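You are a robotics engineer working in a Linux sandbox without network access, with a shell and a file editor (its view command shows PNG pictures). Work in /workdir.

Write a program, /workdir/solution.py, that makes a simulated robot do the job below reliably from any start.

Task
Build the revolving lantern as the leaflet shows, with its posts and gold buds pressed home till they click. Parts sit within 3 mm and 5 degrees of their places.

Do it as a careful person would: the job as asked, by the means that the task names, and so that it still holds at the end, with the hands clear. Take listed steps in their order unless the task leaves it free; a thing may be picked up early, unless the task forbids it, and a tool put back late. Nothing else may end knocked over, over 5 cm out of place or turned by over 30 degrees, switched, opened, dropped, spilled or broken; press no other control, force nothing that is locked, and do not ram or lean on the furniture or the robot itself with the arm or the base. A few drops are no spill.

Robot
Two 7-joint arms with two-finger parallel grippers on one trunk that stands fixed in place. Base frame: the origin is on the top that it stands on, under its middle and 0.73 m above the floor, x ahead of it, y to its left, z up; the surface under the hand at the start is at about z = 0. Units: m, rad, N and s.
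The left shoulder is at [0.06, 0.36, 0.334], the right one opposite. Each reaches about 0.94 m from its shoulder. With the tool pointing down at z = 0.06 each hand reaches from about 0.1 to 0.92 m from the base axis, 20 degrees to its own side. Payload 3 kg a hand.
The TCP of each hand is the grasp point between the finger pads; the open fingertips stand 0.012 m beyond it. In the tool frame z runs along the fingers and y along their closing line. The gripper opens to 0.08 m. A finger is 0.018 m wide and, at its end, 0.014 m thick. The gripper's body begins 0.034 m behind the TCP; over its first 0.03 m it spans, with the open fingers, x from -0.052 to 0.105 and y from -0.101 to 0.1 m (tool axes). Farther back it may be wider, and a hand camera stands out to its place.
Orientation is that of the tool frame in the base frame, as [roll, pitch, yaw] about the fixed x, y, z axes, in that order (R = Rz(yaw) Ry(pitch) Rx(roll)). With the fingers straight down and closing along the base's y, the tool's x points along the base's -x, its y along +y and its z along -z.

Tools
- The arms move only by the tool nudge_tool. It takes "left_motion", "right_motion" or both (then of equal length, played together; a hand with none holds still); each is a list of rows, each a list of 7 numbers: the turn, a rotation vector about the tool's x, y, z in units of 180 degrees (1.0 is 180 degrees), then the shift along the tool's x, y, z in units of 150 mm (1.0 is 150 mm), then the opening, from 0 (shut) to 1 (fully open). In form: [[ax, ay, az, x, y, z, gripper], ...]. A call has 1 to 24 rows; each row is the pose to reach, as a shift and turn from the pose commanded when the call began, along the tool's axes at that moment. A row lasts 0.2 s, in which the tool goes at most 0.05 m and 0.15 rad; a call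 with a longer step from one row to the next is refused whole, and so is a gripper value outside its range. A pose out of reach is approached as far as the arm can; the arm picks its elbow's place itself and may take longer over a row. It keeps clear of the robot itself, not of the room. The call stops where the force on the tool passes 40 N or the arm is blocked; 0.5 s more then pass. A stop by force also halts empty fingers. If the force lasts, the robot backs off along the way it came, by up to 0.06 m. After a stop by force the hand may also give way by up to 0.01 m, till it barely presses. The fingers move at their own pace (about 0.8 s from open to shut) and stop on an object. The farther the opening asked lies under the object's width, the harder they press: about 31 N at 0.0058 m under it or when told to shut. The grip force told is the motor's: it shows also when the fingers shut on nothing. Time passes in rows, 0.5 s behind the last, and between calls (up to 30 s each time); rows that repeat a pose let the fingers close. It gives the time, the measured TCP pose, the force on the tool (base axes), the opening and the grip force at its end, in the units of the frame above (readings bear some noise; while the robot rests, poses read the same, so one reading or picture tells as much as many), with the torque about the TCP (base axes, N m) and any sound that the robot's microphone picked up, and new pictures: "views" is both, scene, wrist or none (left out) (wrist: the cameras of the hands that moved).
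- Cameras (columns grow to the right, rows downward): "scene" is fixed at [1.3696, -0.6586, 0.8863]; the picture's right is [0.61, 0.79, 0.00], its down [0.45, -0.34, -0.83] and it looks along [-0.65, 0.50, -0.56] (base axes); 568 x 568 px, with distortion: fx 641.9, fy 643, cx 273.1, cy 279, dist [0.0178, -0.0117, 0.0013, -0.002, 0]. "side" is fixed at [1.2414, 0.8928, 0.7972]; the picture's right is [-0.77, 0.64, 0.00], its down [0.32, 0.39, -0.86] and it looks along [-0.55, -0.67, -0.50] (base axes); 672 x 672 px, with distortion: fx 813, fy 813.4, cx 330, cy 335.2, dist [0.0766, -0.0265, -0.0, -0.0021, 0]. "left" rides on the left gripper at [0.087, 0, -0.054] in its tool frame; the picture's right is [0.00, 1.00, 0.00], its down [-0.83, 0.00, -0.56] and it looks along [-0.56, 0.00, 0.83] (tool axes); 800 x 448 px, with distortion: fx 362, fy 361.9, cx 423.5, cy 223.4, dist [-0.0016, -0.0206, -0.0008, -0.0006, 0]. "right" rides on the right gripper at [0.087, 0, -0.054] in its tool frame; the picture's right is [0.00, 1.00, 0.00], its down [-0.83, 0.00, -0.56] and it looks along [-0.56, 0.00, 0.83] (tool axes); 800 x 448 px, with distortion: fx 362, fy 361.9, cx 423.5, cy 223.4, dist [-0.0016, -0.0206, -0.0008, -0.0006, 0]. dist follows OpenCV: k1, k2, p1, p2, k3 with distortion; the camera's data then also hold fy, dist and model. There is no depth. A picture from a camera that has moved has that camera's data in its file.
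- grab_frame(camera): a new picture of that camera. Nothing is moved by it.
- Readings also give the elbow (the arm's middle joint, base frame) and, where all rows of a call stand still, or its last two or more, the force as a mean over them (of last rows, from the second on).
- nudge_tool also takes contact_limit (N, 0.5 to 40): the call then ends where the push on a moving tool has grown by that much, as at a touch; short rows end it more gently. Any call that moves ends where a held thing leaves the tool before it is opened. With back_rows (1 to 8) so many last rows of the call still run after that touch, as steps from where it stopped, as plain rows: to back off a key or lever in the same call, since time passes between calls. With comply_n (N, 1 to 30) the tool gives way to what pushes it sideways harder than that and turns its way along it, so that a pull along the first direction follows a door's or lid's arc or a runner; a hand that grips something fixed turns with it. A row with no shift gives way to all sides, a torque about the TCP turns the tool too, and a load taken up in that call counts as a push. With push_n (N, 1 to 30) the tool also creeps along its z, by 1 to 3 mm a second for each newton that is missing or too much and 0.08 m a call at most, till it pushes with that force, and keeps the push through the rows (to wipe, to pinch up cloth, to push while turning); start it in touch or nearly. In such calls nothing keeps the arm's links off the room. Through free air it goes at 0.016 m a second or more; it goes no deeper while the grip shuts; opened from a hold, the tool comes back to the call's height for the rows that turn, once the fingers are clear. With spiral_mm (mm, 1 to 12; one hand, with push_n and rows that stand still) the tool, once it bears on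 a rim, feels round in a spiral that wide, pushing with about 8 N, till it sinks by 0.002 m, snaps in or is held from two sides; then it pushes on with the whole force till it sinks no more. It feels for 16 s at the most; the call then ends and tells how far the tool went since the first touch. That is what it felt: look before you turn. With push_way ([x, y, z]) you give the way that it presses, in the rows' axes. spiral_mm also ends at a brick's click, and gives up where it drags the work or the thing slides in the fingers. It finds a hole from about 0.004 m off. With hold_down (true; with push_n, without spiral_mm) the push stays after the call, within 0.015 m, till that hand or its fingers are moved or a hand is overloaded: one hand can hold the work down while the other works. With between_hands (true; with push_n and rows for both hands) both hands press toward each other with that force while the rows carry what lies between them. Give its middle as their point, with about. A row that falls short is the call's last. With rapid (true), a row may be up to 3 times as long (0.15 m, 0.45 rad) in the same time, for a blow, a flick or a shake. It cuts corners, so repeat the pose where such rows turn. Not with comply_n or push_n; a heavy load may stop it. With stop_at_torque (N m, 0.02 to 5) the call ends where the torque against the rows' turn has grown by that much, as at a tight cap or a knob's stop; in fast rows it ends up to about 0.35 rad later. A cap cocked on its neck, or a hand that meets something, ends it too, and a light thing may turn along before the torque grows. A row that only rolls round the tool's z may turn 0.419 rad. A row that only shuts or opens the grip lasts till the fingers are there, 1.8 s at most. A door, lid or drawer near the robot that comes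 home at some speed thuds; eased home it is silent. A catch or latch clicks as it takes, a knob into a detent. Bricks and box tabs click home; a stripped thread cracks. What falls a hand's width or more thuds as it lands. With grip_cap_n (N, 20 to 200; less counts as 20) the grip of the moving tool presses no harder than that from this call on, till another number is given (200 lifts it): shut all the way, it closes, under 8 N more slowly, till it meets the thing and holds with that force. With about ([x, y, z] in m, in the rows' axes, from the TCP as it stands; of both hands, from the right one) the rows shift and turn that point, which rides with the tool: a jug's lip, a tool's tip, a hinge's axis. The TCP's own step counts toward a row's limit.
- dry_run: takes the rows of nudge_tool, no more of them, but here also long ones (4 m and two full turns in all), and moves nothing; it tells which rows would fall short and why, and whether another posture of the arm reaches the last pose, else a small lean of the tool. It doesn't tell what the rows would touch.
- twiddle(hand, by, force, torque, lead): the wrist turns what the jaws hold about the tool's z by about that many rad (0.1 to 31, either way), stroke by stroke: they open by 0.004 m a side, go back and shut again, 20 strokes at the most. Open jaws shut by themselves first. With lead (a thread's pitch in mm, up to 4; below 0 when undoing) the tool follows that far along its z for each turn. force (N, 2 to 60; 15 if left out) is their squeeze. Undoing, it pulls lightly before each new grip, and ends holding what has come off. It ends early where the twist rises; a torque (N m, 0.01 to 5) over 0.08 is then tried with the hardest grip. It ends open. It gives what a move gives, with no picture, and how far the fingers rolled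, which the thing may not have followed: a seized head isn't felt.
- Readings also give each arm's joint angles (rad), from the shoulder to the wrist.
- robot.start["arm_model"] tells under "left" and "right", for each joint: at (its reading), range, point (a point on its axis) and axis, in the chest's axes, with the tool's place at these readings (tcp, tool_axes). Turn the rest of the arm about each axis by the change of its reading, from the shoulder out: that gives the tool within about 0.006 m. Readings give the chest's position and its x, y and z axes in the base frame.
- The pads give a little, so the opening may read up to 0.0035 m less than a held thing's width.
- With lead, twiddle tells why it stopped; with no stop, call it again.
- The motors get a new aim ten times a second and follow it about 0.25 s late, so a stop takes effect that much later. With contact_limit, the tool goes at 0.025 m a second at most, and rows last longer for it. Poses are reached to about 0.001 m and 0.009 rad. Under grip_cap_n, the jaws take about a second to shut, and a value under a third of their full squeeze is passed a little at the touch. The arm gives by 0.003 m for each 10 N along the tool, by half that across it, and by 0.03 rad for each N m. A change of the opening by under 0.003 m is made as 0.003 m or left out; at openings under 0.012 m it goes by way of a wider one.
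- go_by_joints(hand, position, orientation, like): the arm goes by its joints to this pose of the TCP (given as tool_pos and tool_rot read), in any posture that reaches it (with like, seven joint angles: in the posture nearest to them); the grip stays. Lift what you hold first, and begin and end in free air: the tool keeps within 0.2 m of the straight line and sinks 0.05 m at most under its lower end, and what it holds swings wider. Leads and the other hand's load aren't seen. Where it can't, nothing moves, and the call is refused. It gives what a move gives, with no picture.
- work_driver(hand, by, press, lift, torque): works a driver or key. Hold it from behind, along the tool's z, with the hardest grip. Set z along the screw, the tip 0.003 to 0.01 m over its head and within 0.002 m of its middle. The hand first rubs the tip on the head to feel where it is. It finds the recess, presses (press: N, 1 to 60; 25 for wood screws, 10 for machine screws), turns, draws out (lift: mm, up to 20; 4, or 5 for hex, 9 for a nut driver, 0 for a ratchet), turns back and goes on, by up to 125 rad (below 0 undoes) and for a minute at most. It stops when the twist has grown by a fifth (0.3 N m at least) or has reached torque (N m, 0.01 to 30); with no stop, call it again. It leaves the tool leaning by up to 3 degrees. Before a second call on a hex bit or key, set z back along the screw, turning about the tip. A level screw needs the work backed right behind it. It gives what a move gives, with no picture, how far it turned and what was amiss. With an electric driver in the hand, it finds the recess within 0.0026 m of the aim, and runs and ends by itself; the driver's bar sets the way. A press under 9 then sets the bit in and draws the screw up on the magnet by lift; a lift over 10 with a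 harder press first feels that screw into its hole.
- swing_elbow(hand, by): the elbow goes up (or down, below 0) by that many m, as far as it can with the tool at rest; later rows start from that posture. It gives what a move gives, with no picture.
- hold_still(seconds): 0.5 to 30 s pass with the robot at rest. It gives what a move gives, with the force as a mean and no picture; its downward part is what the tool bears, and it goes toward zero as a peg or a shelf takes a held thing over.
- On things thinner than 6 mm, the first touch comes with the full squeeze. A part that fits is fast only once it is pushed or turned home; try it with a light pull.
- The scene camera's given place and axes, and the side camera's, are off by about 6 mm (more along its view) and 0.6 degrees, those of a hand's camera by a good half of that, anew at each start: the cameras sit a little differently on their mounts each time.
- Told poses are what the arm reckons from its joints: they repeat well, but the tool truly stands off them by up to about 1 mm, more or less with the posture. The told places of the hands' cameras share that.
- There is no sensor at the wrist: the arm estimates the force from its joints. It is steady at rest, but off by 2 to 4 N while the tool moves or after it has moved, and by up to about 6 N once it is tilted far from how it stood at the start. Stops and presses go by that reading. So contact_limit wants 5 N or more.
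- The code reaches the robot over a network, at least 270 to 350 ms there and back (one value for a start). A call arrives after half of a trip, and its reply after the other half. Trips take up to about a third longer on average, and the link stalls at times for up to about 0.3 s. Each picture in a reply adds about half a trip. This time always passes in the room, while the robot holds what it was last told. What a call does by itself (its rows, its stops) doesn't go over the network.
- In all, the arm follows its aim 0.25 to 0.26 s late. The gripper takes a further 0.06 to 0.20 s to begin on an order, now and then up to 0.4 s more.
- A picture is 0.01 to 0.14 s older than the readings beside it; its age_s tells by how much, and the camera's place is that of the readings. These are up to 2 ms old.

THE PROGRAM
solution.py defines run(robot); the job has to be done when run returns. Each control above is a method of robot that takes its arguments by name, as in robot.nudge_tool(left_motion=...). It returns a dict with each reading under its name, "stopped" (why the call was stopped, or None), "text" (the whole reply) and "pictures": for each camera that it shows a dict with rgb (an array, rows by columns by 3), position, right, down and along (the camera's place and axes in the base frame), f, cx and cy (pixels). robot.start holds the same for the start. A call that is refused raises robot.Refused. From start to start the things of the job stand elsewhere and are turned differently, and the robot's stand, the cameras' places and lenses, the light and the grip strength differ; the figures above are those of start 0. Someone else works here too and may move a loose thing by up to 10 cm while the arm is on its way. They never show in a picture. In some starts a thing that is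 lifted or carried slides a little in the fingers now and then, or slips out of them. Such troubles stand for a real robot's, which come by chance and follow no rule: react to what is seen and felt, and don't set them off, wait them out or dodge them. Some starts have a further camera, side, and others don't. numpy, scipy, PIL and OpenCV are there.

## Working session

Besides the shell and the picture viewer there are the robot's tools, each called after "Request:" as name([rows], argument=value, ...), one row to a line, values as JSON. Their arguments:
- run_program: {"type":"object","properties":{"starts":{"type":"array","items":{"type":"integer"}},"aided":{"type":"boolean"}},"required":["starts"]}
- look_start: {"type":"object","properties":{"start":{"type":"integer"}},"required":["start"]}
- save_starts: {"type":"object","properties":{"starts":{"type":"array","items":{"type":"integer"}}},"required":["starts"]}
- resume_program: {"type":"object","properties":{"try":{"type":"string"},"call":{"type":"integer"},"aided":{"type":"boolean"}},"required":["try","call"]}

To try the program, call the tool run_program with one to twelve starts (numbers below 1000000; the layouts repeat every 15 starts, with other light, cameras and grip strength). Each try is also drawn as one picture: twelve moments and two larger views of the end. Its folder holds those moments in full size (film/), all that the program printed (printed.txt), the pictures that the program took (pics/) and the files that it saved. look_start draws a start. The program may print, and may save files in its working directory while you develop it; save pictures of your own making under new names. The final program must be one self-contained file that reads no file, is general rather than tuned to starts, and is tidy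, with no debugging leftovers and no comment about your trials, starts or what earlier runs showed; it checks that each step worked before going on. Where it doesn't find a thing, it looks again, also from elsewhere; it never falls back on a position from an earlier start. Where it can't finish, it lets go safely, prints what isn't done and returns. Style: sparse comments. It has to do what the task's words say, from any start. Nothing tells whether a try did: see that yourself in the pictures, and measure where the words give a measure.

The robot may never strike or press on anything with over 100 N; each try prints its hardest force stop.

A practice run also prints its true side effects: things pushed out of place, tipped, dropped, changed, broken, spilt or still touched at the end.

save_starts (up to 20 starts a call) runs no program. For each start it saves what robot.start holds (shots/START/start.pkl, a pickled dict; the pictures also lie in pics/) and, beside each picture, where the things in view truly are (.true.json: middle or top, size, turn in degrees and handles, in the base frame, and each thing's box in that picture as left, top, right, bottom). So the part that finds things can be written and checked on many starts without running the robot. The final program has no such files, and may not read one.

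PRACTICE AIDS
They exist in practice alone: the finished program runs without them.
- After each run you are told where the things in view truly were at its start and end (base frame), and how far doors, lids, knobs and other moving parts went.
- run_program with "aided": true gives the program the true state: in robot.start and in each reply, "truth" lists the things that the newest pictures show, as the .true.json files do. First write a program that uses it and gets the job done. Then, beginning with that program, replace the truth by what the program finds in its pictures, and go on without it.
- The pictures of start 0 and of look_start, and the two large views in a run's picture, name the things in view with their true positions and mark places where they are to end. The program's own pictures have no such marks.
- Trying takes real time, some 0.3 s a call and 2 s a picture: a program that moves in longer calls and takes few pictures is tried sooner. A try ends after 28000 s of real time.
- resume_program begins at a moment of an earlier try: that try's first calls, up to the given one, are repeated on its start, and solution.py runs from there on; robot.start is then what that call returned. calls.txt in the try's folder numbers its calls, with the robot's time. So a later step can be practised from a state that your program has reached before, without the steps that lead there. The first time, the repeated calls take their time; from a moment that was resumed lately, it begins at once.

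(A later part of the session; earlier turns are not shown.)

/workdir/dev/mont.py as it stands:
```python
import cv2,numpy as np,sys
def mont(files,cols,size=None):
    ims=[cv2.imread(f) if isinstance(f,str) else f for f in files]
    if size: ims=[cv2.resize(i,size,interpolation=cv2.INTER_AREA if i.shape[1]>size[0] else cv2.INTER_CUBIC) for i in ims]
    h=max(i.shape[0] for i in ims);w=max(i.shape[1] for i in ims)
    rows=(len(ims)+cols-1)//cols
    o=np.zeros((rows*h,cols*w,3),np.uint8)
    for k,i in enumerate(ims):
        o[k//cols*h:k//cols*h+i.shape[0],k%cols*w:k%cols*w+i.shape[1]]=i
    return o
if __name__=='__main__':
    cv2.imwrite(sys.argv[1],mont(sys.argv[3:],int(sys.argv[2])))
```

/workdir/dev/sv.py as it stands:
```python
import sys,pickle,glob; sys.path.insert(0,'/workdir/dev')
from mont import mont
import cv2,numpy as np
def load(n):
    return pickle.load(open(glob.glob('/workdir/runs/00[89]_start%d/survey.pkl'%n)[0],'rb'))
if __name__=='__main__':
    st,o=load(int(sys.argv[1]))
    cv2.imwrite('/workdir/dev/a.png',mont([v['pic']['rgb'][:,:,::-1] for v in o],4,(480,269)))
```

```bash
cd /workdir/dev && cat dbg.py drop.py drop_stats.py lk.py && cat build.sh && nproc && free -g
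```

```text
# ---- debug hooks
import time as _t, pickle as _pk
_LOG = open('log.txt', 'w')
_S = {'clock': 0, 'n': 0, 'truth': {}, 'views': 0}
np.set_printoptions(precision=1, suppress=True, linewidth=200)
def log(*a):
    print('%4d %6.1f %5.1f' % (_S['n'], _S['clock'], _t.process_time()), *a, file=_LOG, flush=True)
_call = Link.call
def _c(self, control, **k):
    try:
        r = _call(self, control, **k)
    except Trouble as t:
        log('   REFUSED', t); raise
    _S['clock'] = r.get('clock', 0); _S['n'] += 1
    if 'truth' in r and r['truth'] and r.get('pictures'): _S['truth'] = r['truth']
    side = k.get('hand') or ('left' if 'left_motion' in k else 'right')
    heard = re.findall('heard:[^\n]*', r['text'])
    if r['stopped'] or heard or 'contact_limit' in k:
        log('     ', control, side, 'lim', k.get('contact_limit'), 'pos', np.array(r[side + '_tool_pos']) * 1e3, 'F', np.array(r[side + '_wrist_force']), 'open', r[side + '_opening'], (r['stopped'] or '')[:130], heard)
    return r
Link.call = _c
_H = {'post': .088, 'lamp': .056, 'drum': .0525, 'screen': .07, 'frame': .017, 'bud': .015, 'base': None}
def terr(name, P):
    key = next(k for k in _H if k in name)
    c = carry(P, Z * _H[key]) if _H[key] else at(P)
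    T = [t for t in _S['truth'] if key in t['name']]
    if not T: return ''
    t = min(T, key=lambda t: np.linalg.norm(np.array(t['centre']) - c))
    return 'ERR %s tilt %.1f/%.1f' % ((c - t['centre']) * 1e3, tilt_of(P) / DEG, t.get('tilt', 0))
def _wrap(cls, name, before=None, after=None):
    f = getattr(cls, name)
    def g(self, *a, **k):
        if before: log(name, before(self, *a, **k))
        try:
            r = f(self, *a, **k)
        except Trouble as t:
            log('  !', name, t); raise
        if after: log(' ', name, '->', after(self, r, *a, **k))
        return r
    setattr(cls, name, g)
def _show(p): return '%s %s cost %.1f pick(%s y%.0f l%.0f) place(%s y%.0f l%.0f)' % (p.part.kind.name, p.arm.side, p.cost, at(p.pick) * 1e3, wrap(np.arctan2(-p.pick[0, 1], p.pick[1, 1])) / DEG, 180 - tilt_of(p.pick) / DEG, at(p.place) * 1e3, wrap(np.arctan2(-p.place[0, 1], p.place[1, 1])) / DEG, 180 - tilt_of(p.place) / DEG)
_refit = refit
def refit(group, views, others, spread, pivot=None):
    r = _refit(group, views, others, spread, pivot)
    _S['fit'] = 'share %.2f moved %s %.1fdeg' % (r[1], (carry(r[0], group[0].middle) - group[0].middle) * 1e3, np.linalg.norm(rotvec(r[0])) / DEG)
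    return r
_wrap(Job, 'survey', lambda s: '', lambda s, r: [(p.kind.name, np.round(p.middle * 1e3).astype(int).tolist(), round(tilt_of(p.pose) / DEG)) for p in s.scene.loose])
_wrap(Job, 'search', lambda s, k: [x.name for x in k], lambda s, r, k: [s.scene.missing(x) for x in k])
_wrap(Job, 'insert', lambda s, p, *a: _show(p), lambda s, r, p, *a: _S['fit'])
_wrap(Job, 'shift', lambda s, p: _show(p))
_wrap(Job, 'park', lambda s, a: a.side)
_wrap(Job, 'track_part', None, lambda s, r, p, v: _S['fit'] + ' ' + terr(p.kind.name, p.pose))
_wrap(Job, 'track_load', None, lambda s, r, a, v, *_: 'slip %s %s open %.1f ' % (at(a.load.pose @ inv(a.grasp)) * 1e3, rotvec(a.load.pose @ inv(a.grasp)) / DEG, a.read('opening') * 1e3) + terr(a.load.kind.name, r) + ' foot %s' % (at(inv(s.scene.base) @ r) * 1e3))
_wrap(Job, 'track_lantern', None, lambda s, r, *a: _S['fit'] + ' ' + terr('base', s.scene.base) + ' yaw %.2f' % (yaw_of(s.scene.base) / DEG))
_wrap(Job, 'free_hands', lambda s: '')
_wrap(Arm, 'cross')
_wrap(Job, 'check_seated', None, lambda s, r, a, p, seat: _S['fit'] + ' off %s ' % (at(inv(s.scene.base @ seat) @ p.pose) * 1e3) + terr(p.kind.name, p.pose))
_look = Job.look
def _l(self, *arms):
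    v = _look(self, *arms)
    _S['views'] += 1
    sc = self.scene
    shapes = [TRAY, LEAFLET, COUNTER, POST_RACK, SCREEN_RACK, BASE] + [k.shape for k in STEPS]
    d = dict(views=[(w.camera, w.rgb, w.tool, a.read('opening'), a.side, self.other(a).tool, self.other(a).read('opening')) for w, a in zip(v, arms)],
             table=sc.table, truth=_S['truth'], joints={a.side: a.joints for a in self.arms},
             loads={a.side: (shapes.index(a.load.shape), a.load.pose) for a in self.arms if a.load},
             **{k: [(shapes.index(t.shape), t.pose) for t in getattr(sc, k)] for k in ('fixed', 'lantern', 'loose')})
    d['views'] = [((c.mount, c.focus, c.centre, c.dist, c.size, c.tray), cv2.imencode('.png', im)[1], *r) for c, im, *r in d['views']]
    _pk.dump(d, open('look%04d.pkl' % _S['n'], 'wb'))
    return v
Job.look = _l


# ---- deliberate drops (practice only)
_D = {'left': None, 'count': 0}
def _arm_drop(job, kind):
    _D['left'] = _D['rng'].uniform(0.04, {'post': .72, 'top frame': .7, 'lamp': .6, 'drum': .7, 'bud': .6}.get(kind.name, .72))
def _release(arm):
    _D['left'] = None; _D['count'] += 1
    log('DROP', arm.load.kind.name, at(arm.tool) * 1e3)
    arm.grip(arm.width + 0.008); arm.link.call('hold_still', seconds=1.0); arm.grip(0); arm.check_load()
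_slide, _jump, _take, _line = Arm.slide, Arm.jump, Job.take, Job.line_up
def _s(self, target, *a, **k):
    if self.load and _D['left'] is not None:
        d = np.linalg.norm(at(target) - at(self.aim))
        if d > _D['left']:
            m, s = inv(self.aim) @ target, _D['left'] / d
            _slide(self, self.aim @ pose(s * at(m), rot(s * rotvec(m))), *a, **k); _release(self)
        _D['left'] -= d
    return _slide(self, target, *a, **k)
def _j(self, target, q):
    if self.load and _D['left'] is not None:
        d = np.linalg.norm(at(target) - at(self.aim))
        if d > _D['left']:
            p = self.joints + (q - self.joints) * _D['left'] / d
            _jump(self, self.model.forward(p)[0][0], p); _release(self)
        _D['left'] -= d
    return _jump(self, target, q)
def _t2(self, plan):
    _D['left'] = None
    if _want(self, plan): _arm_drop(self, plan.part.kind)
    return _take(self, plan)
def _l2(self, arm, seat):
    if _D['left'] is not None: _release(arm)
    return _line(self, arm, seat)
Arm.slide, Arm.jump, Job.take, Job.line_up = _s, _j, _t2, _l2
_init = Job.__init__
def _i(self, robot):
    _D['rng'] = np.random.default_rng(int(abs(robot.start['pictures']['left']['position'][0] * 1e5 + robot.start['pictures']['left']['f'] * 1e3)))
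    _init(self, robot)
Job.__init__ = _i
def _want(job, plan):
    k = plan.part.kind
    return {'post': k is POSTS and _D['rng'].random() < 0.8, 'screen': k in (YELLOWS, PINKS), 'other': k in (LAMPS, DRUMS)}[_D['mode']]
def _build(self):
    self.survey()
    _D['mode'] = mode = _D['rng'].choice(['post', 'screen', 'screen', 'screen', 'other'])
    log('MODE', mode)
    kinds = {'post': [POSTS], 'screen': [POSTS, LAMPS, DRUMS, YELLOWS, PINKS], 'other': [LAMPS, DRUMS]}[mode]
    if mode == 'other': kinds += [POSTS]
    for kind in kinds:
        if mode == 'other' and kind is POSTS: _D['mode'] = 'post'
        for seat in kind.seats:
            try:
                if self.scene.parts(kind): self.install(kind, seat)
            except Trouble as t:
                self.free_hands()
                if self.clue is not None:
                    c, self.clue = self.clue, None
                    arm = self.arms[int(c[1] < 0)]
                    with suppress(Trouble):
                        self.tour(arm, [gaze(np.r_[c[:2], 0.03], 0.31, -arm.sign * yaw, 15) for yaw in (-60, 0, 60, 120, 180)])
                        seen = _S['truth']
                        log('LANDED', [(t['name'], t['centre'], t['yaw'], t.get('tilt')) for t in seen if kind.name.split()[-1] in t['name']])
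    self.sweep(0, 30, 0.56, (0.06, 0.2, 0.34, 0.48))
Job.build = _build
from off import *
SH=[TRAY, LEAFLET, COUNTER, POST_RACK, SCREEN_RACK, BASE] + [k.shape for k in STEPS]
def body(tool,opening):
    return Thing(Shape([brick(PLAIN, *b) for b in np.r_[HAND_BOXES, finger_boxes(opening)]], spacing=0.015, skin=0.02), tool)
def look(run,n):
    d=pickle.load(open('/workdir/runs/%s/look%04d.pkl'%(run,n),'rb'))
    V=[]
    for c,im,tool,op,side,ot,oo in d['views']:
        cam=Camera.__new__(Camera); cam.mount,cam.focus,cam.centre,cam.dist,cam.size,cam.tray=c
        v=View.__new__(View); v.camera,v.tool,v.blockers,v.rgb,v.fingers,v.side=cam,tool,[body(ot,oo)],cv2.imdecode(im,1),finger_boxes(op),side
        V.append(v)
    sc=Scene(); sc.table=d['table']
    sc.fixed=[Thing(SH[k],p) for k,p in d['fixed']]; sc.lantern=[Thing(SH[k],p) for k,p in d['lantern']]
    sc.loose=[Part(STEPS[k-6],p) for k,p in d['loose']]; sc.tray=sc.fixed[0] if sc.fixed else None
    held=None
    for s,(k,p) in d['loads'].items():
        for v in V:
            if v.side==s: held=Part(STEPS[k-6],v.tool@p)
    return sc,V,held,d['truth']
def looks(run): return sorted(int(f[-8:-4]) for f in glob.glob('/workdir/runs/%s/look*.pkl'%run))
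def tbase(truth):
    P=[t for t in truth if 'base' in t['name']]
    return upright(np.array(P[0]['centre'])+Z*.01,wrap(P[0]['yaw']*DEG,np.pi/2)) if P else None
def save(ims,f='/tmp/o.png',cols=2):
    h=max(i.shape[0] for i in ims); w=max(i.shape[1] for i in ims)
    ims=[np.pad(i,((0,h-i.shape[0]),(0,w-i.shape[1]),(0,0))) for i in ims]
    while len(ims)%cols: ims.append(ims[0]*0)
    cv2.imwrite(f,np.vstack([np.hstack(ims[k:k+cols]) for k in range(0,len(ims),cols)]))
class FakeLink:
    def __init__(s,st): s.readings=dict(st)
def job_at(run,n):
    """A Job in the state of a saved look."""
    d=pickle.load(open('/workdir/runs/%s/look%04d.pkl'%(run,n),'rb'))
    st=pickle.load(open('/workdir/shots/%d/start.pkl'%(int(run.split('start')[1])%15),'rb'))
    class R: start=st
    j=Job(R); sc,V,held,tr=look(run,n); j.scene=sc; j.link.readings=dict(st)
    for a in j.arms:
        set_arm(j,a,d['joints'][a.side])
    for w in d['views']: j.link.readings[w[4]+'_opening']=w[3]
    for s,(k,p) in d['loads'].items(): j.arms[s=='right'].load=Part(STEPS[k-6],p)
    return j
def set_arm(j,a,q):
    T=a.model.forward(q)[0][0]; r=j.link.readings
    r[a.side+'_joint angles']=q; r[a.side+'_tool_pos']=at(T); r[a.side+'_tool_rot']=roll_pitch_yaw(T); a.aim=T
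#!/bin/sh
cd /workdir && cat dev/src/*.py > dev/full.py && cat dev/full.py "$@" > solution.py
2
               total        used        free      shared  buff/cache   available
Mem:               3           0           3           0           0           3
Swap:              0           0           0
```

```bash
cd /workdir && cat runs/020_start1041/log.txt | cut -c1-220 | tail -90; ls runs/020_start1041 | head -30
```

```text
 121  252.5  29.6   track_part -> share 0.77 moved [-0.4 -0.6  1.4] 0.6deg ERR [-0.1  1.2  1.1] tilt 0.2/0.0
 123  256.5  29.6       nudge_tool right lim 8 pos [ 549.8 -158.5  162.4] F [-1.6 -0.4  1.6] open 0.036  []
 126  261.4  29.7   track_load -> slip [-0.3  0.5 -0.7] [0.2 0.5 0. ] open 16.0 ERR [-0.6  1.   1.4] tilt 0.6/0.0 foot [  73.8 -265.4   35.1]
 130  269.6  30.3   track_lantern -> share 0.68 moved [-0.2  0.  -0.2] 0.1deg ERR [-0.   0.3 10.2] tilt 0.0/0.0 yaw -0.03
 130  269.6  30.5   track_load -> slip [-0.1  0.5 -0.9] [0.1 0.5 0.1] open 16.0 ERR [0.5 1.1 1.7] tilt 0.5/0.0 foot [-67.6 -70.   22.4]
 131  272.3  30.5       nudge_tool right lim 10 pos [407.   37.8 197.4] F [-0.1 -0.2  0.8] open 0.016  []
 132  273.3  31.0   track_lantern -> share 0.68 moved [-0.1 -0.  -0.1] 0.0deg ERR [-0.1  0.3 10.1] tilt 0.0/0.0 yaw -0.02
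 132  273.3  31.2   track_load -> slip [-0.4  0.6 -0.7] [0.1 0.5 0.1] open 16.0 ERR [0.4 0.7 2.4] tilt 0.2/0.0 foot [-67.4 -67.9  11.2]
 133  277.5  31.2       nudge_tool right lim 7 pos [406.4  38.4 175.3] F [-1.5 -0.6  4.4] open 0.016  []
 134  279.6  31.3       nudge_tool right lim 36 pos [406.9  38.8 174.1] F [-2.7 -1.2 24.3] open 0.016  ['heard: snap']
 137  284.5  31.3   insert -> share 0.68 moved [-0.1 -0.  -0.1] 0.0deg
 137  284.5  31.8 insert lamp left cost 2.6 pick([567.6 246.1 109. ] y-105 l0) place([475.  105.4 137.1] y-90 l0)
 138  286.6  31.8 park right
 142  293.7  31.9   track_part -> share 0.42 moved [ 1.4 -0.  -0. ] 3.1deg ERR [ 0.  -0.9  0. ] tilt 0.0/0.0
 144  297.2  32.1   track_part -> share 0.42 moved [-0.6 -0.2 -0.5] 0.8deg ERR [-0.6 -1.1  0. ] tilt 0.0/0.0
 146  301.4  32.1       nudge_tool left lim 8 pos [568.6 246.  108.8] F [-1.1 -0.5  0.8] open 0.024  []
 149  306.1  32.2   track_load -> slip [ 0.4 -0.   1.1] [-0.1 -0.4 -0. ] open 4.2 ERR [-0.4 -1.1 -1.1] tilt 0.3/0.0 foot [ 93.6 140.3  31. ]
 154  318.3  32.8   track_lantern -> share 0.60 moved [-0.2 -0.9 -0.6] 0.2deg ERR [-0.3 -0.6  9.5] tilt 0.0/0.0 yaw -0.21
 154  318.3  33.0   track_load -> slip [ 0.7  0.  -0.3] [-0.   0.3 -0. ] open 4.0 ERR [-0.5  0.2  1. ] tilt 0.1/0.0 foot [ 0.7  1.9 31.5]
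 155  320.9  33.0       nudge_tool left lim 10 pos [473.7 103.7 153.3] F [0.8 1.2 0.6] open 0.004  []
 156  321.9  33.5   track_lantern -> share 0.58 moved [-0.1 -0.1 -0.2] 0.0deg ERR [-0.4 -0.7  9.3] tilt 0.0/0.0 yaw -0.20
 156  321.9  33.7   track_load -> slip [ 0.8  0.  -0.4] [-0.   0.3 -0. ] open 4.0 ERR [0.1 0.4 0.3] tilt 0.1/0.0 foot [-0.6  0.1 17.9]
 157  326.0  33.7       nudge_tool left lim 7 pos [474.7 103.4 137.1] F [0.  0.5 0.8] open 0.004 stopped in row 11 (left hand): the force on the tool changed by as much as was asked; the commanded pose now lies on the ro
 160  330.1  34.2   track_lantern -> share 0.60 moved [ 0.3 -0.2  0.9] 0.1deg ERR [-0.1 -0.9 10.3] tilt 0.0/0.0 yaw -0.27
 160  330.1  34.3   check_seated -> share 0.57 moved [-0.1  0.5  0.8] 0.8deg off [-0.  -0.2  0.8] ERR [-0.2  0.6  1.1] tilt 0.7/0.0
 160  330.1  34.3   insert -> share 0.57 moved [-0.1  0.5  0.8] 0.8deg
 160  330.1  34.6 insert drum left cost 2.6 pick([417.7 311.1 111. ] y-60 l0) place([475.  104.1 169.3] y-75 l0)
 165  339.3  34.8   track_part -> share 0.61 moved [ 0.3  0.5 -0.7] 2.0deg ERR [-0.  -0.4 -0.5] tilt 0.0/0.0
 167  342.9  34.9   track_part -> share 0.62 moved [-0.4 -0.1 -1.5] 0.7deg ERR [-0.4 -0.5 -0.5] tilt 0.0/0.0
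 169  347.1  34.9       nudge_tool left lim 8 pos [417.5 311.8 110.5] F [ 0.7 -0.5  0.4] open 0.036  []
 172  352.0  35.1   track_load -> slip [ 0.2 -0.1  0.7] [-0.2  0.1  0. ] open 14.9 ERR [-0.5 -0.7 -1. ] tilt 0.1/0.0 foot [-58.3 207.1  31.2]
 176  358.6  35.7   track_lantern -> share 0.65 moved [-0.1 -0.1  0.3] 0.1deg ERR [-0.3 -1.  10.6] tilt 0.0/0.0 yaw -0.18
 176  358.6  35.8   track_load -> slip [ 1.  -0.1 -0.9] [-0.2 -0.2  0. ] open 14.9 ERR [-0.1 -0.4  0.1] tilt 0.1/0.0 foot [  0.    0.5 138. ]
 177  361.3  35.8       nudge_tool left lim 10 pos [475.4 103.6 262.5] F [-0.5 -1.7 -0.1] open 0.0149  []
 178  362.3  36.4   track_lantern -> share 0.65 moved [-0.   0.1 -0. ] 0.0deg ERR [-0.3 -0.9 10.6] tilt 0.0/0.0 yaw -0.21
 178  362.3  36.5   track_load -> slip [ 1.  -0.1 -0.9] [-0.2 -0.2  0. ] open 14.9 ERR [-0.3  0.1  0.3] tilt 0.1/0.0 foot [  0.9  -0.1 124.2]
 180  365.8  36.6       nudge_tool left lim 10 pos [474.2 103.4 263.5] F [ 0.1 -1.4 -0.4] open 0.0149  []
 181  366.9  37.2   track_lantern -> share 0.66 moved [-0.1  0.   0. ] 0.0deg ERR [-0.4 -0.8 10.6] tilt 0.0/0.0 yaw -0.20
 181  366.9  37.3   track_load -> slip [ 1.  -0.1 -1. ] [-0.2 -0.2  0. ] open 14.9 ERR [-0.6 -0.1  0.4] tilt 0.1/0.0 foot [ -0.3  -0.3 125.4]
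 182  372.5  37.3       nudge_tool left lim 7 pos [474.1 103.6 228. ] F [-1.8 -0.8  0.6] open 0.0149  []
 183  375.6  37.3       nudge_tool left lim 7 pos [474.1 104.  176.3] F [-0.6 -1.8  0. ] open 0.0149  []
 184  377.9  37.3       nudge_tool left lim 7 pos [474.8 103.6 168.2] F [0.3 0.5 1.2] open 0.0149 stopped in row 7 (left hand): the force on the tool changed by as much as was asked; the commanded pose now lies on the ro
 187  382.1  37.9   track_lantern -> share 0.61 moved [ 0.  -0.1  0.2] 0.0deg ERR [-0.3 -0.9 10.8] tilt 0.0/0.0 yaw -0.17
 187  382.1  38.0   check_seated -> share 0.56 moved [ 0.1 -0.5  0.1] 0.6deg off [ 0.1 -0.5  0.1] ERR [-0.2 -0.4  0.4] tilt 0.1/0.0
 187  382.1  38.0   insert -> share 0.56 moved [ 0.1 -0.5  0.1] 0.6deg
 187  382.1  38.1 insert yellow screen right cost 4.5 pick([ 409.7 -154.7  148.8] y180 l2) place([406.7 104.2 173.8] y90 l0)
 190  387.6  38.3   track_part -> share 0.87 moved [ 0.1  0.  -0.1] 0.3deg ERR [-0.3 -0.1 -0.3] tilt 2.4/2.0
 192  391.2  38.4   track_part -> share 0.89 moved [0.1 0.  0.1] 0.1deg ERR [-0.2 -0.1 -0.1] tilt 2.3/2.0
 194  395.3  38.4       nudge_tool right lim 8 pos [ 409.6 -154.9  148.9] F [-2.2  1.6  1.5] open 0.022  []
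 197  400.0  38.5   track_load -> slip [-0.   0.3 -0.1] [0.  0.  0.3] open 4.0 ERR [-0.2 -0.5  0.1] tilt 2.1/2.0 foot [ -64.3 -264.3   35.4]
 201  410.0  38.6 DROP yellow screen [407.4 104.4 353.8]
 204  414.8  38.6   ! insert the yellow screen has slipped out
 204  414.8  38.6 free_hands 
 205  416.5  38.6 park right
 217  443.0  39.0 LANDED [('yellow screen', [0.41, -0.267, 0.086], 180.0, 2), ('yellow screen', [0.407, 0.105, 0.11], 90.0, 0), ('pink screen', [0.41, -0.212, 0.086], 180.0, 2), ('pink screen', [0.41, -0.102, 0.086], 180
 217  443.0  39.1 insert yellow screen left cost 5.0 pick([ 410.  -264.8  148.8] y-180 l2) place([542.7 103.8 173.7] y-90 l0)
 218  444.9  39.1 park right
 221  450.8  39.2   track_part -> share 0.89 moved [-1.2 -0.9 -0.8] 0.6deg ERR [-1.4 -1.  -1. ] tilt 2.7/2.0
 223  454.3  39.4   track_part -> share 0.92 moved [-0.3  0.3 -0.9] 0.2deg ERR [-1.7 -0.7 -1.9] tilt 2.7/2.0
 225  458.4  39.4       nudge_tool left lim 8 pos [ 408.2 -264.2  147.2] F [-0.4 -0.1  1.6] open 0.0224  []
 228  463.4  39.5   track_load -> slip [ 0.  -0.1 -0. ] [-0.   0.   0.1] open 4.0 ERR [-1.5 -0.3 -2.6] tilt 2.9/3.0 foot [ -65.2 -375.2   32.7]
 231  470.8  39.6 DROP yellow screen [ 439.5 -226.3  359.5]
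 232  472.6  39.6       nudge_tool left lim None pos [ 439.4 -226.6  359.5] F [-1.5 -1.6 -1. ] open 0.012  ['heard: thud']
 234  475.7  39.6   ! cross the yellow screen has slipped out
 234  475.7  39.6   ! insert the yellow screen has slipped out
 234  475.7  39.6 free_hands 
 235  478.3  39.6 park left
 247  504.4  40.0 LANDED [('yellow screen', [0.432, -0.214, 0.102], -178.0, 14), ('yellow screen', [0.407, 0.105, 0.11], 90.0, 0), ('pink screen', [0.41, -0.208, 0.086], 180.0, 7), ('pink screen', [0.41, -0.102, 0.086], 
 247  504.4  40.2 insert pink screen right cost 4.3 pick([409.9 -99.5 148.9] y-180 l2) place([474.5  36.  173.7] y180 l0)
 250  510.3  40.3   track_part -> share 0.84 moved [-0.3 -0.  -0.2] 0.2deg ERR [-0.5  0.  -0.2] tilt 2.4/2.0
 252  513.8  40.5   track_part -> share 0.88 moved [0.2 0.  0.3] 0.1deg ERR [-0.3  0.   0.1] tilt 2.3/2.0
 254  518.0  40.5       nudge_tool right lim 8 pos [409.5 -99.2 148.8] F [-1.4 -1.   0.7] open 0.022  []
 257  522.7  40.6   track_load -> slip [-0.   0.4 -0.2] [0.  0.  0.2] open 4.0 ERR [-0.5 -0.3  0.2] tilt 2.0/2.0 foot [ -64.7 -209.    35.5]
 261  532.4  40.6 DROP pink screen [474.7  36.1 353.5]
 264  537.2  40.6   ! insert the pink screen has slipped out
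 264  537.2  40.6 free_hands 
 265  538.9  40.6 park right
 272  556.7  41.0       go_by_joints left lim None pos [462.3  57.1 310. ] F [-1.1 -2.2 -1.8] open 0.08  ['heard: thud']
 277  565.1  41.2 LANDED [('yellow screen', [0.432, -0.215, 0.102], -178.0, 14), ('yellow screen', [0.456, 0.081, 0.11], 49.0, 0), ('pink screen', [0.41, -0.208, 0.086], 180.0, 7), ('pink screen', [0.463, -0.015, 0.11], 
 277  565.1  41.3 insert pink screen left cost 4.5 pick([ 409.7 -209.8  148.8] y180 l2) place([474.9 172.  173.8] y180 l0)
 280  570.5  41.4   track_part -> share 0.37 moved [6.9 8.5 2.4] 10.7deg ERR [6.6 4.4 2.2] tilt 7.3/7.0
 282  574.4  41.5   track_part -> share 0.35 moved [ 0.6 -1.2  2. ] 2.0deg ERR [7.2 3.2 4.2] tilt 6.6/7.0
 284  578.4  41.5       nudge_tool left lim 8 pos [ 418.9 -198.   152.1] F [-1.6  0.2  1.2] open 0.0216  []
 287  587.5  41.6   ! insert the pink screen was not caught
 287  587.5  41.6 free_hands 
 288  589.3  41.6 park left
 300  612.7  42.0 LANDED [('yellow screen', [0.43, -0.21, 0.103], -179.0, 12), ('yellow screen', [0.456, 0.081, 0.11], 49.0, 0), ('pink screen', [0.41, -0.208, 0.086], -180.0, 7), ('pink screen', [0.463, -0.015, 0.11], 1
 319  655.0  42.5 free_hands 
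 319  655.0  42.5 park left
 320  657.4  42.5 park right
calls.txt
film
film.png
log.txt
look0004.pkl
look0006.pkl
look0008.pkl
look0011.pkl
look0013.pkl
look0015.pkl
look0018.pkl
look0020.pkl
look0023.pkl
look0025.pkl
look0027.pkl
look0029.pkl
look0031.pkl
look0034.pkl
look0036.pkl
look0038.pkl
look0040.pkl
look0042.pkl
look0044.pkl
look0046.pkl
look0049.pkl
look0051.pkl
look0056.pkl
look0061.pkl
look0063.pkl
look0073.pkl
```

```bash
cd /workdir && for d in runs/018_*; do echo $d $(grep -cE " insert bud" $d/log.txt) $(grep -cE " shift bud" $d/log.txt) $(tail -1 $d/log.txt | cut -c1-12); done; grep -E " (insert|shift) bud" runs/018_start1021/log.txt runs/018_start1032/log.txt | cut -c19-190; grep -h "LANDED" runs/020_start10{35,37,43,45}/log.txt | cut -c1-260 | head -20
```

```text
runs/018_start1020 7 6 672 1388.3
runs/018_start1021 4 2 474 1044.5
runs/018_start1022 4 6 857 1874.3
runs/018_start1023 4 2 515 1099.0
runs/018_start1024 7 3 586 1257.1
runs/018_start1026 4 4 535 1134.6
runs/018_start1027 4 2 599 1250.1
runs/018_start1028 4 6 1029 2271.1
runs/018_start1029 6 3 496 1080.3
runs/018_start1031 4 3 485 997.2
runs/018_start1032 4 2 475 1030.6
runs/018_start1033 0 3 264 600.9
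/log.txt:  44   77.3  30.7 shift bud left cost 11.2 pick([597.5 108.1  26.5] y-180 l0) place([595.4 395.7  26.5] y-167 l0)
/log.txt:  62  144.5  37.6 shift bud left cost 18.4 pick([329.7 274.4  32.5] y0 l15) place([615.9 455.9  32.5] y-154 l15)
/log.txt: 368  814.5  83.6 insert bud left cost 6.1 pick([590.7 394.1  26.6] y-90 l0) place([405.4 126.1 204.3] y105 l90)
/log.txt: 392  869.5  87.9 insert bud left cost 6.0 pick([573.6 302.9  26.6] y-62 l0) place([544.7 126.4 204.4] y-105 l90)
/log.txt: 417  923.3  92.3 insert bud left cost 9.5 pick([529.  452.6  28.9] y51 l15) place([541.7 -19.  206.2] y-105 l75)
/log.txt: 446  986.7  96.4 insert bud left cost 6.9 pick([612.  453.7  29.1] y-90 l0) place([406.8 -16.  204.1] y-106 l90)
/log.txt:  44   79.6  30.2 shift bud left cost 10.9 pick([682.2 158.1  14.6] y79 l0) place([529.4 293.5  26.6] y-135 l0)
/log.txt:  62  152.2  43.9 shift bud left cost 12.9 pick([611.7  -4.7  29.4] y-100 l0) place([590.5 334.9  29.4] y-91 l0)
/log.txt: 367  796.7  94.9 insert bud left cost 5.6 pick([529.2 293.8  26.6] y-135 l0) place([406.6 126.2 203.2] y104 l90)
/log.txt: 391  851.5  99.3 insert bud left cost 6.5 pick([589.3 334.9  26.6] y180 l0) place([544.1 125.  203.9] y75 l90)
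/log.txt: 419  914.2 105.4 insert bud left cost 9.8 pick([605.2 281.5  28.9] y-50 l15) place([540.4 -15.9 205.5] y-104 l75)
/log.txt: 447  972.8 109.6 insert bud left cost 7.1 pick([610.9 415.1  29.1] y-115 l0) place([405.  -18.2 204.4] y-104 l90)
  90  184.6  27.6 LANDED [('lantern post', [0.55, -0.42, 0.102], 90.0, 0), ('lantern post', [0.55, -0.365, 0.102], 90.0, 0), ('lantern post', [0.55, -0.31, 0.102], 90.0, 0), ('lantern post', [0.407, 0.023, 0.114], 90.0, 0)]
 119  243.4  28.8 LANDED [('lantern post', [0.55, -0.42, 0.102], 90.0, 0), ('lantern post', [0.453, -0.113, 0.048], 12.0, 90), ('lantern post', [0.55, -0.31, 0.102], 90.0, 0), ('lantern post', [0.407, 0.023, 0.114], 90.0, 0)]
 148  298.2  29.8 LANDED [('lantern post', [0.408, -0.052, 0.116], 95.0, 49), ('lantern post', [0.453, -0.114, 0.048], 86.0, 90), ('lantern post', [0.55, -0.31, 0.102], 90.0, 0), ('lantern post', [0.407, 0.023, 0.114], 90.0, 0)]
 118  249.3  27.4 LANDED [('lantern post', [0.55, -0.42, 0.102], 90.0, 0), ('lantern post', [0.552, -0.151, 0.1], 90.0, 0), ('lantern post', [0.543, 0.023, 0.114], 90.0, 0), ('lantern post', [0.551, -0.255, 0.102], 89.0, 0)]
 144  299.0  28.4 LANDED [('lantern post', [0.502, -0.237, 0.1], 90.0, 0), ('lantern post', [0.552, -0.151, 0.1], 90.0, 0), ('lantern post', [0.543, 0.023, 0.114], 90.0, 0), ('lantern post', [0.551, -0.255, 0.102], 89.0, 0)]
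  59  134.5  24.3 LANDED [('pivot lamp', [0.588, -0.109, 0.068], 178.0, 0)]
  85  185.8  26.0 LANDED [('fish drum', [0.4, 0.225, 0.065], 90.0, 0)]
 111  237.7  27.4 LANDED [('lantern post', [0.55, -0.32, 0.102], 90.0, 0), ('lantern post', [0.55, -0.265, 0.102], 90.0, 0), ('lantern post', [0.55, -0.21, 0.102], 90.0, 0), ('lantern post', [0.55, -0.155, 0.102], 90.0, 0)]
 137  288.4  28.7 LANDED [('lantern post', [0.55, -0.32, 0.102], 90.0, 0), ('lantern post', [0.556, -0.25, 0.116], 94.0, 0), ('lantern post', [0.55, -0.21, 0.102], 90.0, 0), ('lantern post', [0.55, -0.155, 0.102], 90.0, 0)]
 163  340.4  29.9 LANDED [('lantern post', [0.55, -0.32, 0.102], 90.0, 0), ('lantern post', [0.556, -0.249, 0.116], 94.0, 0), ('lantern post', [0.55, -0.21, 0.102], 90.0, 0), ('lantern post', [0.549, -0.155, 0.102], 90.0, 0)]
```

```bash
cd /workdir && cat dev/off.py dev/t17.py dev/t14.py; grep -n "slipped" runs/017_*/log.txt runs/018_*/log.txt | grep -E "insert|shift" | cut -c1-120
```

```text
import sys,os,time,pickle,glob; sys.path.insert(0,'/workdir/dev')
os.environ['OMP_NUM_THREADS']='1'
os.system('cd /workdir && cat dev/src/*.py > /tmp/full%d.py && mv /tmp/full%d.py dev/full.py'%(os.getpid(),os.getpid()))
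from full import *
from mont import mont
import sv
np.set_printoptions(precision=2,suppress=True,linewidth=200)
def tool_of(p,r): return pose(p,Rotation.from_euler('xyz',r).as_matrix())
def survey(n,cal=False):
    st,o=sv.load(n)
    cams={s:Camera(st['pictures'][s],tool_of(st[s+'_tool_pos'],st[s+'_tool_rot'])) for s in ('left','right')}
    nom={s:c.mount for s,c in cams.items()}
    if cal:
        for s,(m,t) in pickle.load(open('/workdir/dev/cal.pkl','rb'))[n].items(): cams[s].mount,cams[s].tray=m,t
    V=[View(cams[v['side']],v['pic']['rgb'],pose(v['pos'],Camera(v['pic'],np.eye(4)).mount@inv(nom[v['side']])),0.08) for v in o]
    for v,w in zip(V,o): v.tag,v.side=w['tag'],w['side']
    by=[-0.045,0.055,-0.045,0.055,-0.045,0.055,0.105,-0.045,-0.045,0.105,0.055,0.055,0.055,0.055,-0.045][n]
    return st,cams,V,by
def truths(n):
    import json
    out=[]
    for f in glob.glob('/workdir/shots/%d/pics/*.true.json'%n):
        for t in json.load(open(f))['things']:
            if not any(t['name']==u['name'] and t['centre']==u['centre'] for u in out): out.append(t)
    return out
def draw(view,things,others=(),zoom=4,pad=12,size=None,reach=2.5,whole=False):
    L=outlines(things,[view],others)
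    uv=np.concatenate([view.project(t.cloud) for t in things]); lo=np.maximum(uv.min(0)-pad,0).astype(int); hi=np.minimum(uv.max(0)+pad,view.camera.size).astype(int)
    if whole: lo,hi=np.zeros(2,int),view.camera.size
    if (hi-lo).min()<5: return np.zeros((size or 10,size or 10,3),np.uint8)
    if size: zoom=size/max(hi-lo)
    im=cv2.resize(np.ascontiguousarray(view.rgb[lo[1]:hi[1],lo[0]:hi[0],::-1]),None,fx=zoom,fy=zoom,interpolation=cv2.INTER_CUBIC)
    f=lambda p:tuple(np.round(((p-lo+.5)*zoom-.5)*8).astype(int).tolist())
    for l in L:
        l.measure(np.eye(4),reach); e,w,P,_=l.errors(np.eye(4),2.5)
        for p,a in zip(view.project(P),w/np.maximum(l.length,1e-6)): cv2.circle(im,f(p),9,(0,255,0) if a>.4 else (255,0,0),-1,cv2.LINE_AA,3)
    return im

def true_things(n,by):
    out=[('base',BASE,upright([0.475,by,0.04])),('tray',TRAY,upright([0.475,by,0.012]))]
    for t in truths(n):
        c=np.array(t['centre']); y=t['yaw']*DEG; nm=t['name']
        if 'post' in nm: out+=[('post',POST,upright(c-Z*0.088)),('rack',POST_RACK,upright(c-Z*0.088))]
        if 'screen' in nm: out+=[(nm,YELLOW_SCREEN if 'yel' in nm else PINK_SCREEN,upright(c-Z*0.07)),('rack',SCREEN_RACK,upright(c-Z*0.07))]
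        if 'frame' in nm: out.append(('frame',FRAME,upright(c-Z*0.017,y)))
        for k,S,h in (('lamp',LAMP,.056),('drum',DRUM,.0525),('bud',BUD,.015)):
            if k in nm:
                a=t['tilt']*DEG; d=rot(Z*(y-np.pi/2))@X
                if k=='drum': d=X
                if k=='lamp' and a>1: d=-Y
                ax=Z*np.cos(a)+d*np.sin(a); out.append((k,S,pointing(c-h*ax,ax)))
    T=[Thing(S,P) for _,S,P in out]
    for t,o in zip(T,out): t.name=o[0]
    return T

def pic(f,side=None,opening=None,n=1):
    p=pickle.load(open('/workdir/runs/'+f+'.pkl','rb')); side=p.get('side',side)
    st=pickle.load(open('/workdir/shots/%d/start.pkl'%n,'rb'))
    c=Camera(st['pictures'][side],tool_of(st[side+'_tool_pos'],st[side+'_tool_rot'])); nom=c.mount
    c.mount,c.tray=pickle.load(open('/workdir/dev/cal.pkl','rb'))[n][side]
    return View(c,p['rgb'],pose(p['tool'][0],Camera(p,np.eye(4)).mount@inv(nom)),p.get('opening',opening or 0.08))
# offline planner test
from t15 import *
class FL:
    def __init__(s,st): s.start=st
def job_of(n):
    sc,V,by,st=scene_of(n); st=pickle.load(open('/workdir/shots/%d/start.pkl'%n,'rb'))
    j=Job(FL(st)); j.scene=sc; return j
def show(p): return 'None' if not p else '%s %.1f pick(%s y%.0f l%.0f) place(y%.0f l%.0f z%.0f)'%(p.arm.side[0],p.cost,np.round(at(p.pick)*1e3)[:2].astype(int),wrap(np.arctan2(-p.pick[0,1],p.pick[1,1]))/DEG,180-tilt_of(p.pick)/DEG,wrap(np.arctan2(-p.place[0,1],p.place[1,1]))/DEG,180-tilt_of(p.place)/DEG,at(p.place)[2]*1e3)
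if __name__=='__main__':
  for n in map(int,sys.argv[1:]):
    j=job_of(n); sc=j.scene; t0=time.time(); print('== layout',n)
    def shift(plan):
        print('  shift',plan.part.kind.name,show(plan),np.round(at(plan.goal)*1e3)); plan.part.pose=sc.settled(plan.part.kind,plan.goal)
    def insert(plan,seat):
        if plan.part.kind in (BUDS,LAMPS): print('  ins',plan.part.kind.name,show(plan))
        sc.loose.remove(plan.part); sc.lantern.append(Thing(plan.part.shape,sc.base@seat))
    j.shift,j.insert=shift,insert; j.survey=lambda:None; j.free_hands=lambda:sys.exit(str([(p.kind.name,np.round(p.middle*1e3).tolist(),np.round(p.pose[:3,2],2).tolist()) for p in sc.loose]))
    try: j.build()
    except (Trouble,SystemExit) as t: print('FAIL',t)
    print('  t %.1f'%(time.time()-t0))
from off import *
E={}; out={}; err=[]
for n in map(int,sys.argv[1:]):
    st,cams,V,by=survey(n); T=true_things(n,by); t0=time.time(); sc=Scene()
    B=sc.find_base([v for v in V if v.tag=='survey']); P=[]; s='%d'%n
    for side,c in cams.items():
        vs=[v for v in V if v.side==side]
        ring=carry(B,[[x,y,-.028] for x in np.linspace(-.12,.12,25) for y in np.linspace(-.12,.12,25) if max(abs(x),abs(y))>.105])
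        c.tray=c.tray*np.median(np.concatenate([v.sample(v.project(ring)[None])[0,v.shows(ring)] for v in vs]),0)
        p,sup=calibrate(c,vs,B,()); P.append(p); err.append(np.r_[(at(p)-[.475,by,.04])*1e3,wrap(yaw_of(p),np.pi/2)/DEG,sup])
    out[n]={k:(c.mount,c.tray) for k,c in cams.items()}
    sc.find_furniture(V,P[0]); s+=' '.join(str(np.round((at(t.pose)-[0,by,0])*1e3)) for t in sc.fixed[1:])
    for k in (FRAMES,DRUMS,POSTS,YELLOWS,PINKS,LAMPS,BUDS):
        f=sc.find(k,V,len(k.seats),sc.bounds()); sc.loose+=f
        if k.rack: sc.fixed+=[Thing(k.rack,upright(at(p.pose),yaw_of(p.pose))) for p in f]
        s+=' |'+('MISSING' if len(f)<len(k.seats) else '')
        for u in f:
            t=min((t for t in T if t.shape is k.shape),key=lambda t:gap(u.middle,t.middle)); s+=' %.1f'%(np.linalg.norm(u.middle-t.middle)*1e3); E.setdefault(k.name,[]).append(np.r_[(u.middle-t.middle)*1e3,rotvec(u.pose)/DEG])
    print(s,'t',round(time.time()-t0,1))
    pickle.dump((out[n],[(STEPS.index(p.kind),p.pose) for p in sc.loose],[([TRAY,LEAFLET,COUNTER,POST_RACK,SCREEN_RACK].index(t.shape),t.pose) for t in sc.fixed],sc.base,sc.table),open('/tmp/scene%d.pkl'%n,'wb'))
print(np.mean(err,0),np.std(err,0))
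for k in ('post','pink screen'): print(k,np.mean(E[k],0),np.std(E[k],0))
runs/018_start1021/log.txt:180: 334  742.3  73.6   ! insert the top frame has slipped out
runs/018_start1024/log.txt:24: 105  241.2  36.7   ! shift the bud has slipped out
runs/018_start1026/log.txt:206: 383  824.3  90.4   ! insert the top frame has slipped out
runs/018_start1033/log.txt:28: 114  273.5  59.1   ! insert the post has slipped out
```

```bash
cd /workdir && for s in 1020 1024 1029 1021 1026 1022 1028; do echo == $s; grep -E "Trying|Stopped|On putting" runs/018_start$s/printed.txt | head -8; done; grep -nE "!|search|heard: thud" runs/018_start1020/log.txt | cut -c1-170; sed -n 170,200p runs/018_start1021/log.txt | cut -c1-200
```

```text
== 1020
Trying again: the bud is not where it was.
Trying again: the bud does not go in.
Trying again: the fingers met something at the bud.
Trying again: the fingers met something at the bud.
== 1024
Trying again: the bud has slipped out.
Trying again: there is no room round the bud.
Trying again: the bud is not where it was.
Trying again: there is no room round the bud.
Trying again: the bud is not where it was.
Trying again: no bud is within reach.
Trying again: no bud is within reach.
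Trying again: no bud is within reach.
== 1029
Trying again: the fingers met something at the bud.
Trying again: the fingers met something at the bud.
== 1021
Trying again: the top frame has slipped out.
== 1026
Trying again: the left arm has no clear way.
Trying again: the top frame has slipped out.
== 1022
Trying again: the bud is not where it was.
Trying again: no bud is within reach.
Trying again: no bud is within reach.
Trying again: no bud is within reach.
Trying again: no bud is within reach.
Trying again: no bud is within reach.
Trying again: no bud is within reach.
Trying again: no bud is within reach.
== 1028
Trying again: the bud is not where it was.
Trying again: no bud is within reach.
Trying again: no bud is within reach.
Trying again: no bud is within reach.
Trying again: no bud is within reach.
Trying again: no bud is within reach.
Trying again: no bud is within reach.
Trying again: no bud is within reach.
99: 216  464.0  61.4   ! cross the right arm has no clear way
223: 400  849.4  92.8   ! track_part the bud is not where it was
224: 400  849.4  92.8   ! insert the bud is not where it was
226: 400  849.4  92.8 search ['bud']
227: 412  874.9  95.2   search -> [0]
229: 413  879.6  96.4   ! cross the left arm has no clear way
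333: 530 1098.0 134.5   ! insert the bud does not go in
340: 548 1137.2 135.7   ! insert the fingers met something at the bud
356: 573 1186.3 140.9   ! cross the left arm has no clear way
357: 573 1186.3 141.1   ! cross the left arm has no clear way
358: 573 1186.3 141.2   ! cross the left arm has no clear way
383: 626 1293.7 146.5   ! shift the fingers met something at the bud
386: 627 1295.6 147.4   ! cross the left arm has no clear way
387: 627 1295.6 147.5   ! cross the left arm has no clear way
388: 627 1295.6 147.5   ! cross the left arm has no clear way
 321  716.6  72.7   track_lantern -> share 0.56 moved [0.1 0.1 0.3] 0.1deg ERR [0.  0.2 9.8] tilt 0.1/0.0 yaw 0.22
 321  716.6  72.8   check_seated -> share 0.90 moved [ 0.2  0.1 -0.1] 0.2deg off [ 0.  -0.2 -0.1] ERR [-0.2  0.1 -0.2] tilt 0.1/0.0
 321  716.6  72.8   insert -> share 0.90 moved [ 0.2  0.1 -0.1] 0.2deg
 321  716.6  73.0 insert top frame left cost 2.5 pick([420.4 385.6  36. ] y-90 l0) place([474.8  55.  205.8] y-90 l0)
 325  724.9  73.1   track_part -> share 0.83 moved [-0.1 -0.8 -0.2] 0.2deg ERR [ 0.3 -0.1  0. ] tilt 0.0/0.0
 327  728.6  73.3   track_part -> share 0.82 moved [-0.1 -0.1 -0.2] 0.2deg ERR [ 0.2 -0.3  0. ] tilt 0.0/0.0
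 329  733.1  73.3       nudge_tool left lim 8 pos [420.7 384.9  36.4] F [-0.7  0.7 -2.1] open 0.041  []
 332  738.3  73.5   track_load -> slip [ 0.3  0.1 -0.1] [-0.1 -0.  -0. ] open 21.1 ERR [ 0.1 -0.7 -0. ] tilt 0.1/0.0 foot [-53.6 330.3  31.8]
 334  742.3  73.6       nudge_tool left lim None pos [420.2 385.1 167.2] F [-0.5  0.6 -2.6] open 0.0 stopped in row 3 (left hand): the held thing left the tool; the commanded pose is now the measured 
 334  742.3  73.6   ! cross the top frame has slipped out
 334  742.3  73.6   ! insert the top frame has slipped out
 334  742.3  73.6 free_hands 
 334  742.3  73.6 search ['top frame']
 345  764.6  74.8   search -> [0]
 345  764.6  75.0 insert top frame left cost 2.6 pick([419.6 385.5  36. ] y180 l0) place([474.8  55.  205.8] y-180 l0)
 349  772.0  75.2   track_part -> share 0.68 moved [-0.8 -0.1 -0.1] 0.2deg ERR [-0.2  0.4  0. ] tilt 0.0/0.0
 351  775.8  75.3   track_part -> share 0.73 moved [-0.  -0.  -0.1] 0.2deg ERR [-0.3  0.4  0. ] tilt 0.0/0.0
 353  780.2  75.4       nudge_tool left lim 8 pos [418.7 385.5  36.2] F [-0.7  1.7  0. ] open 0.0406  []
 356  785.5  75.5   track_load -> slip [-0.2  0.  -0. ] [-0.1 -0.   0.1] open 21.1 ERR [-0.5  0.4 -0.4] tilt 0.1/0.0 foot [-55.2 330.4  31.5]
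 359  792.6  76.9   track_lantern -> share 0.50 moved [ 0.2  0.4 -0.1] 0.1deg ERR [0.2 0.6 9.7] tilt 0.1/0.0 yaw 0.33
 359  792.6  77.1   track_load -> slip [-0.2  0.  -0.1] [-0.1 -0.   0.1] open 21.1 ERR [-0.1  0.8  0.1] tilt 0.1/0.0 foot [  0.   -0.6 184.4]
 360  796.2  77.2       nudge_tool left lim 10 pos [474.2  55.7 235.6] F [-1.5  1.9 -0.7] open 0.0211  []
 361  797.3  78.5   track_lantern -> share 0.49 moved [-0.  -0.1 -0.1] 0.0deg ERR [0.2 0.6 9.6] tilt 0.1/0.0 yaw 0.28
 361  797.3  78.8   track_load -> slip [-0.2  0.  -0.1] [-0.1 -0.1  0.1] open 21.1 ERR [0.  0.6 0.5] tilt 0.1/0.0 foot [ -0.9   0.3 171.8]
 363  801.9  78.8       nudge_tool left lim 10 pos [475.7  55.3 235.9] F [ 0.   0.4 -0.7] open 0.0211  []
 364  803.1  80.1   track_lantern -> share 0.47 moved [ 0.1 -0.2  0.1] 0.0deg ERR [0.2 0.4 9.7] tilt 0.1/0.0 yaw 0.28
 364  803.1  80.3   track_load -> slip [-0.2  0.  -0.1] [-0.1 -0.   0.1] open 21.1 ERR [-0.4  0.3  0.4] tilt 0.1/0.0 foot [  0.7   0.1 171.7]
 365  809.6  80.3       nudge_tool left lim 7 pos [475.6  55.1 206.2] F [-1.5  0.6 -1.8] open 0.0211 stopped in row 18 (left hand): the force on the tool changed by as much as was asked; the commanded
 368  814.5  81.7   track_lantern -> share 0.49 moved [-0.2 -0.1  0.1] 0.0deg ERR [0.  0.3 9.8] tilt 0.1/0.0 yaw 0.33
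 368  814.5  81.8   check_seated -> share 0.42 moved [ 1.   0.2 -0.2] 0.1deg off [ 1.   0.2 -0.2] ERR [-0.3  0.3 -0.4] tilt 0.1/0.0
 368  814.5  81.8   insert -> share 0.42 moved [ 1.   0.2 -0.2] 0.1deg
```

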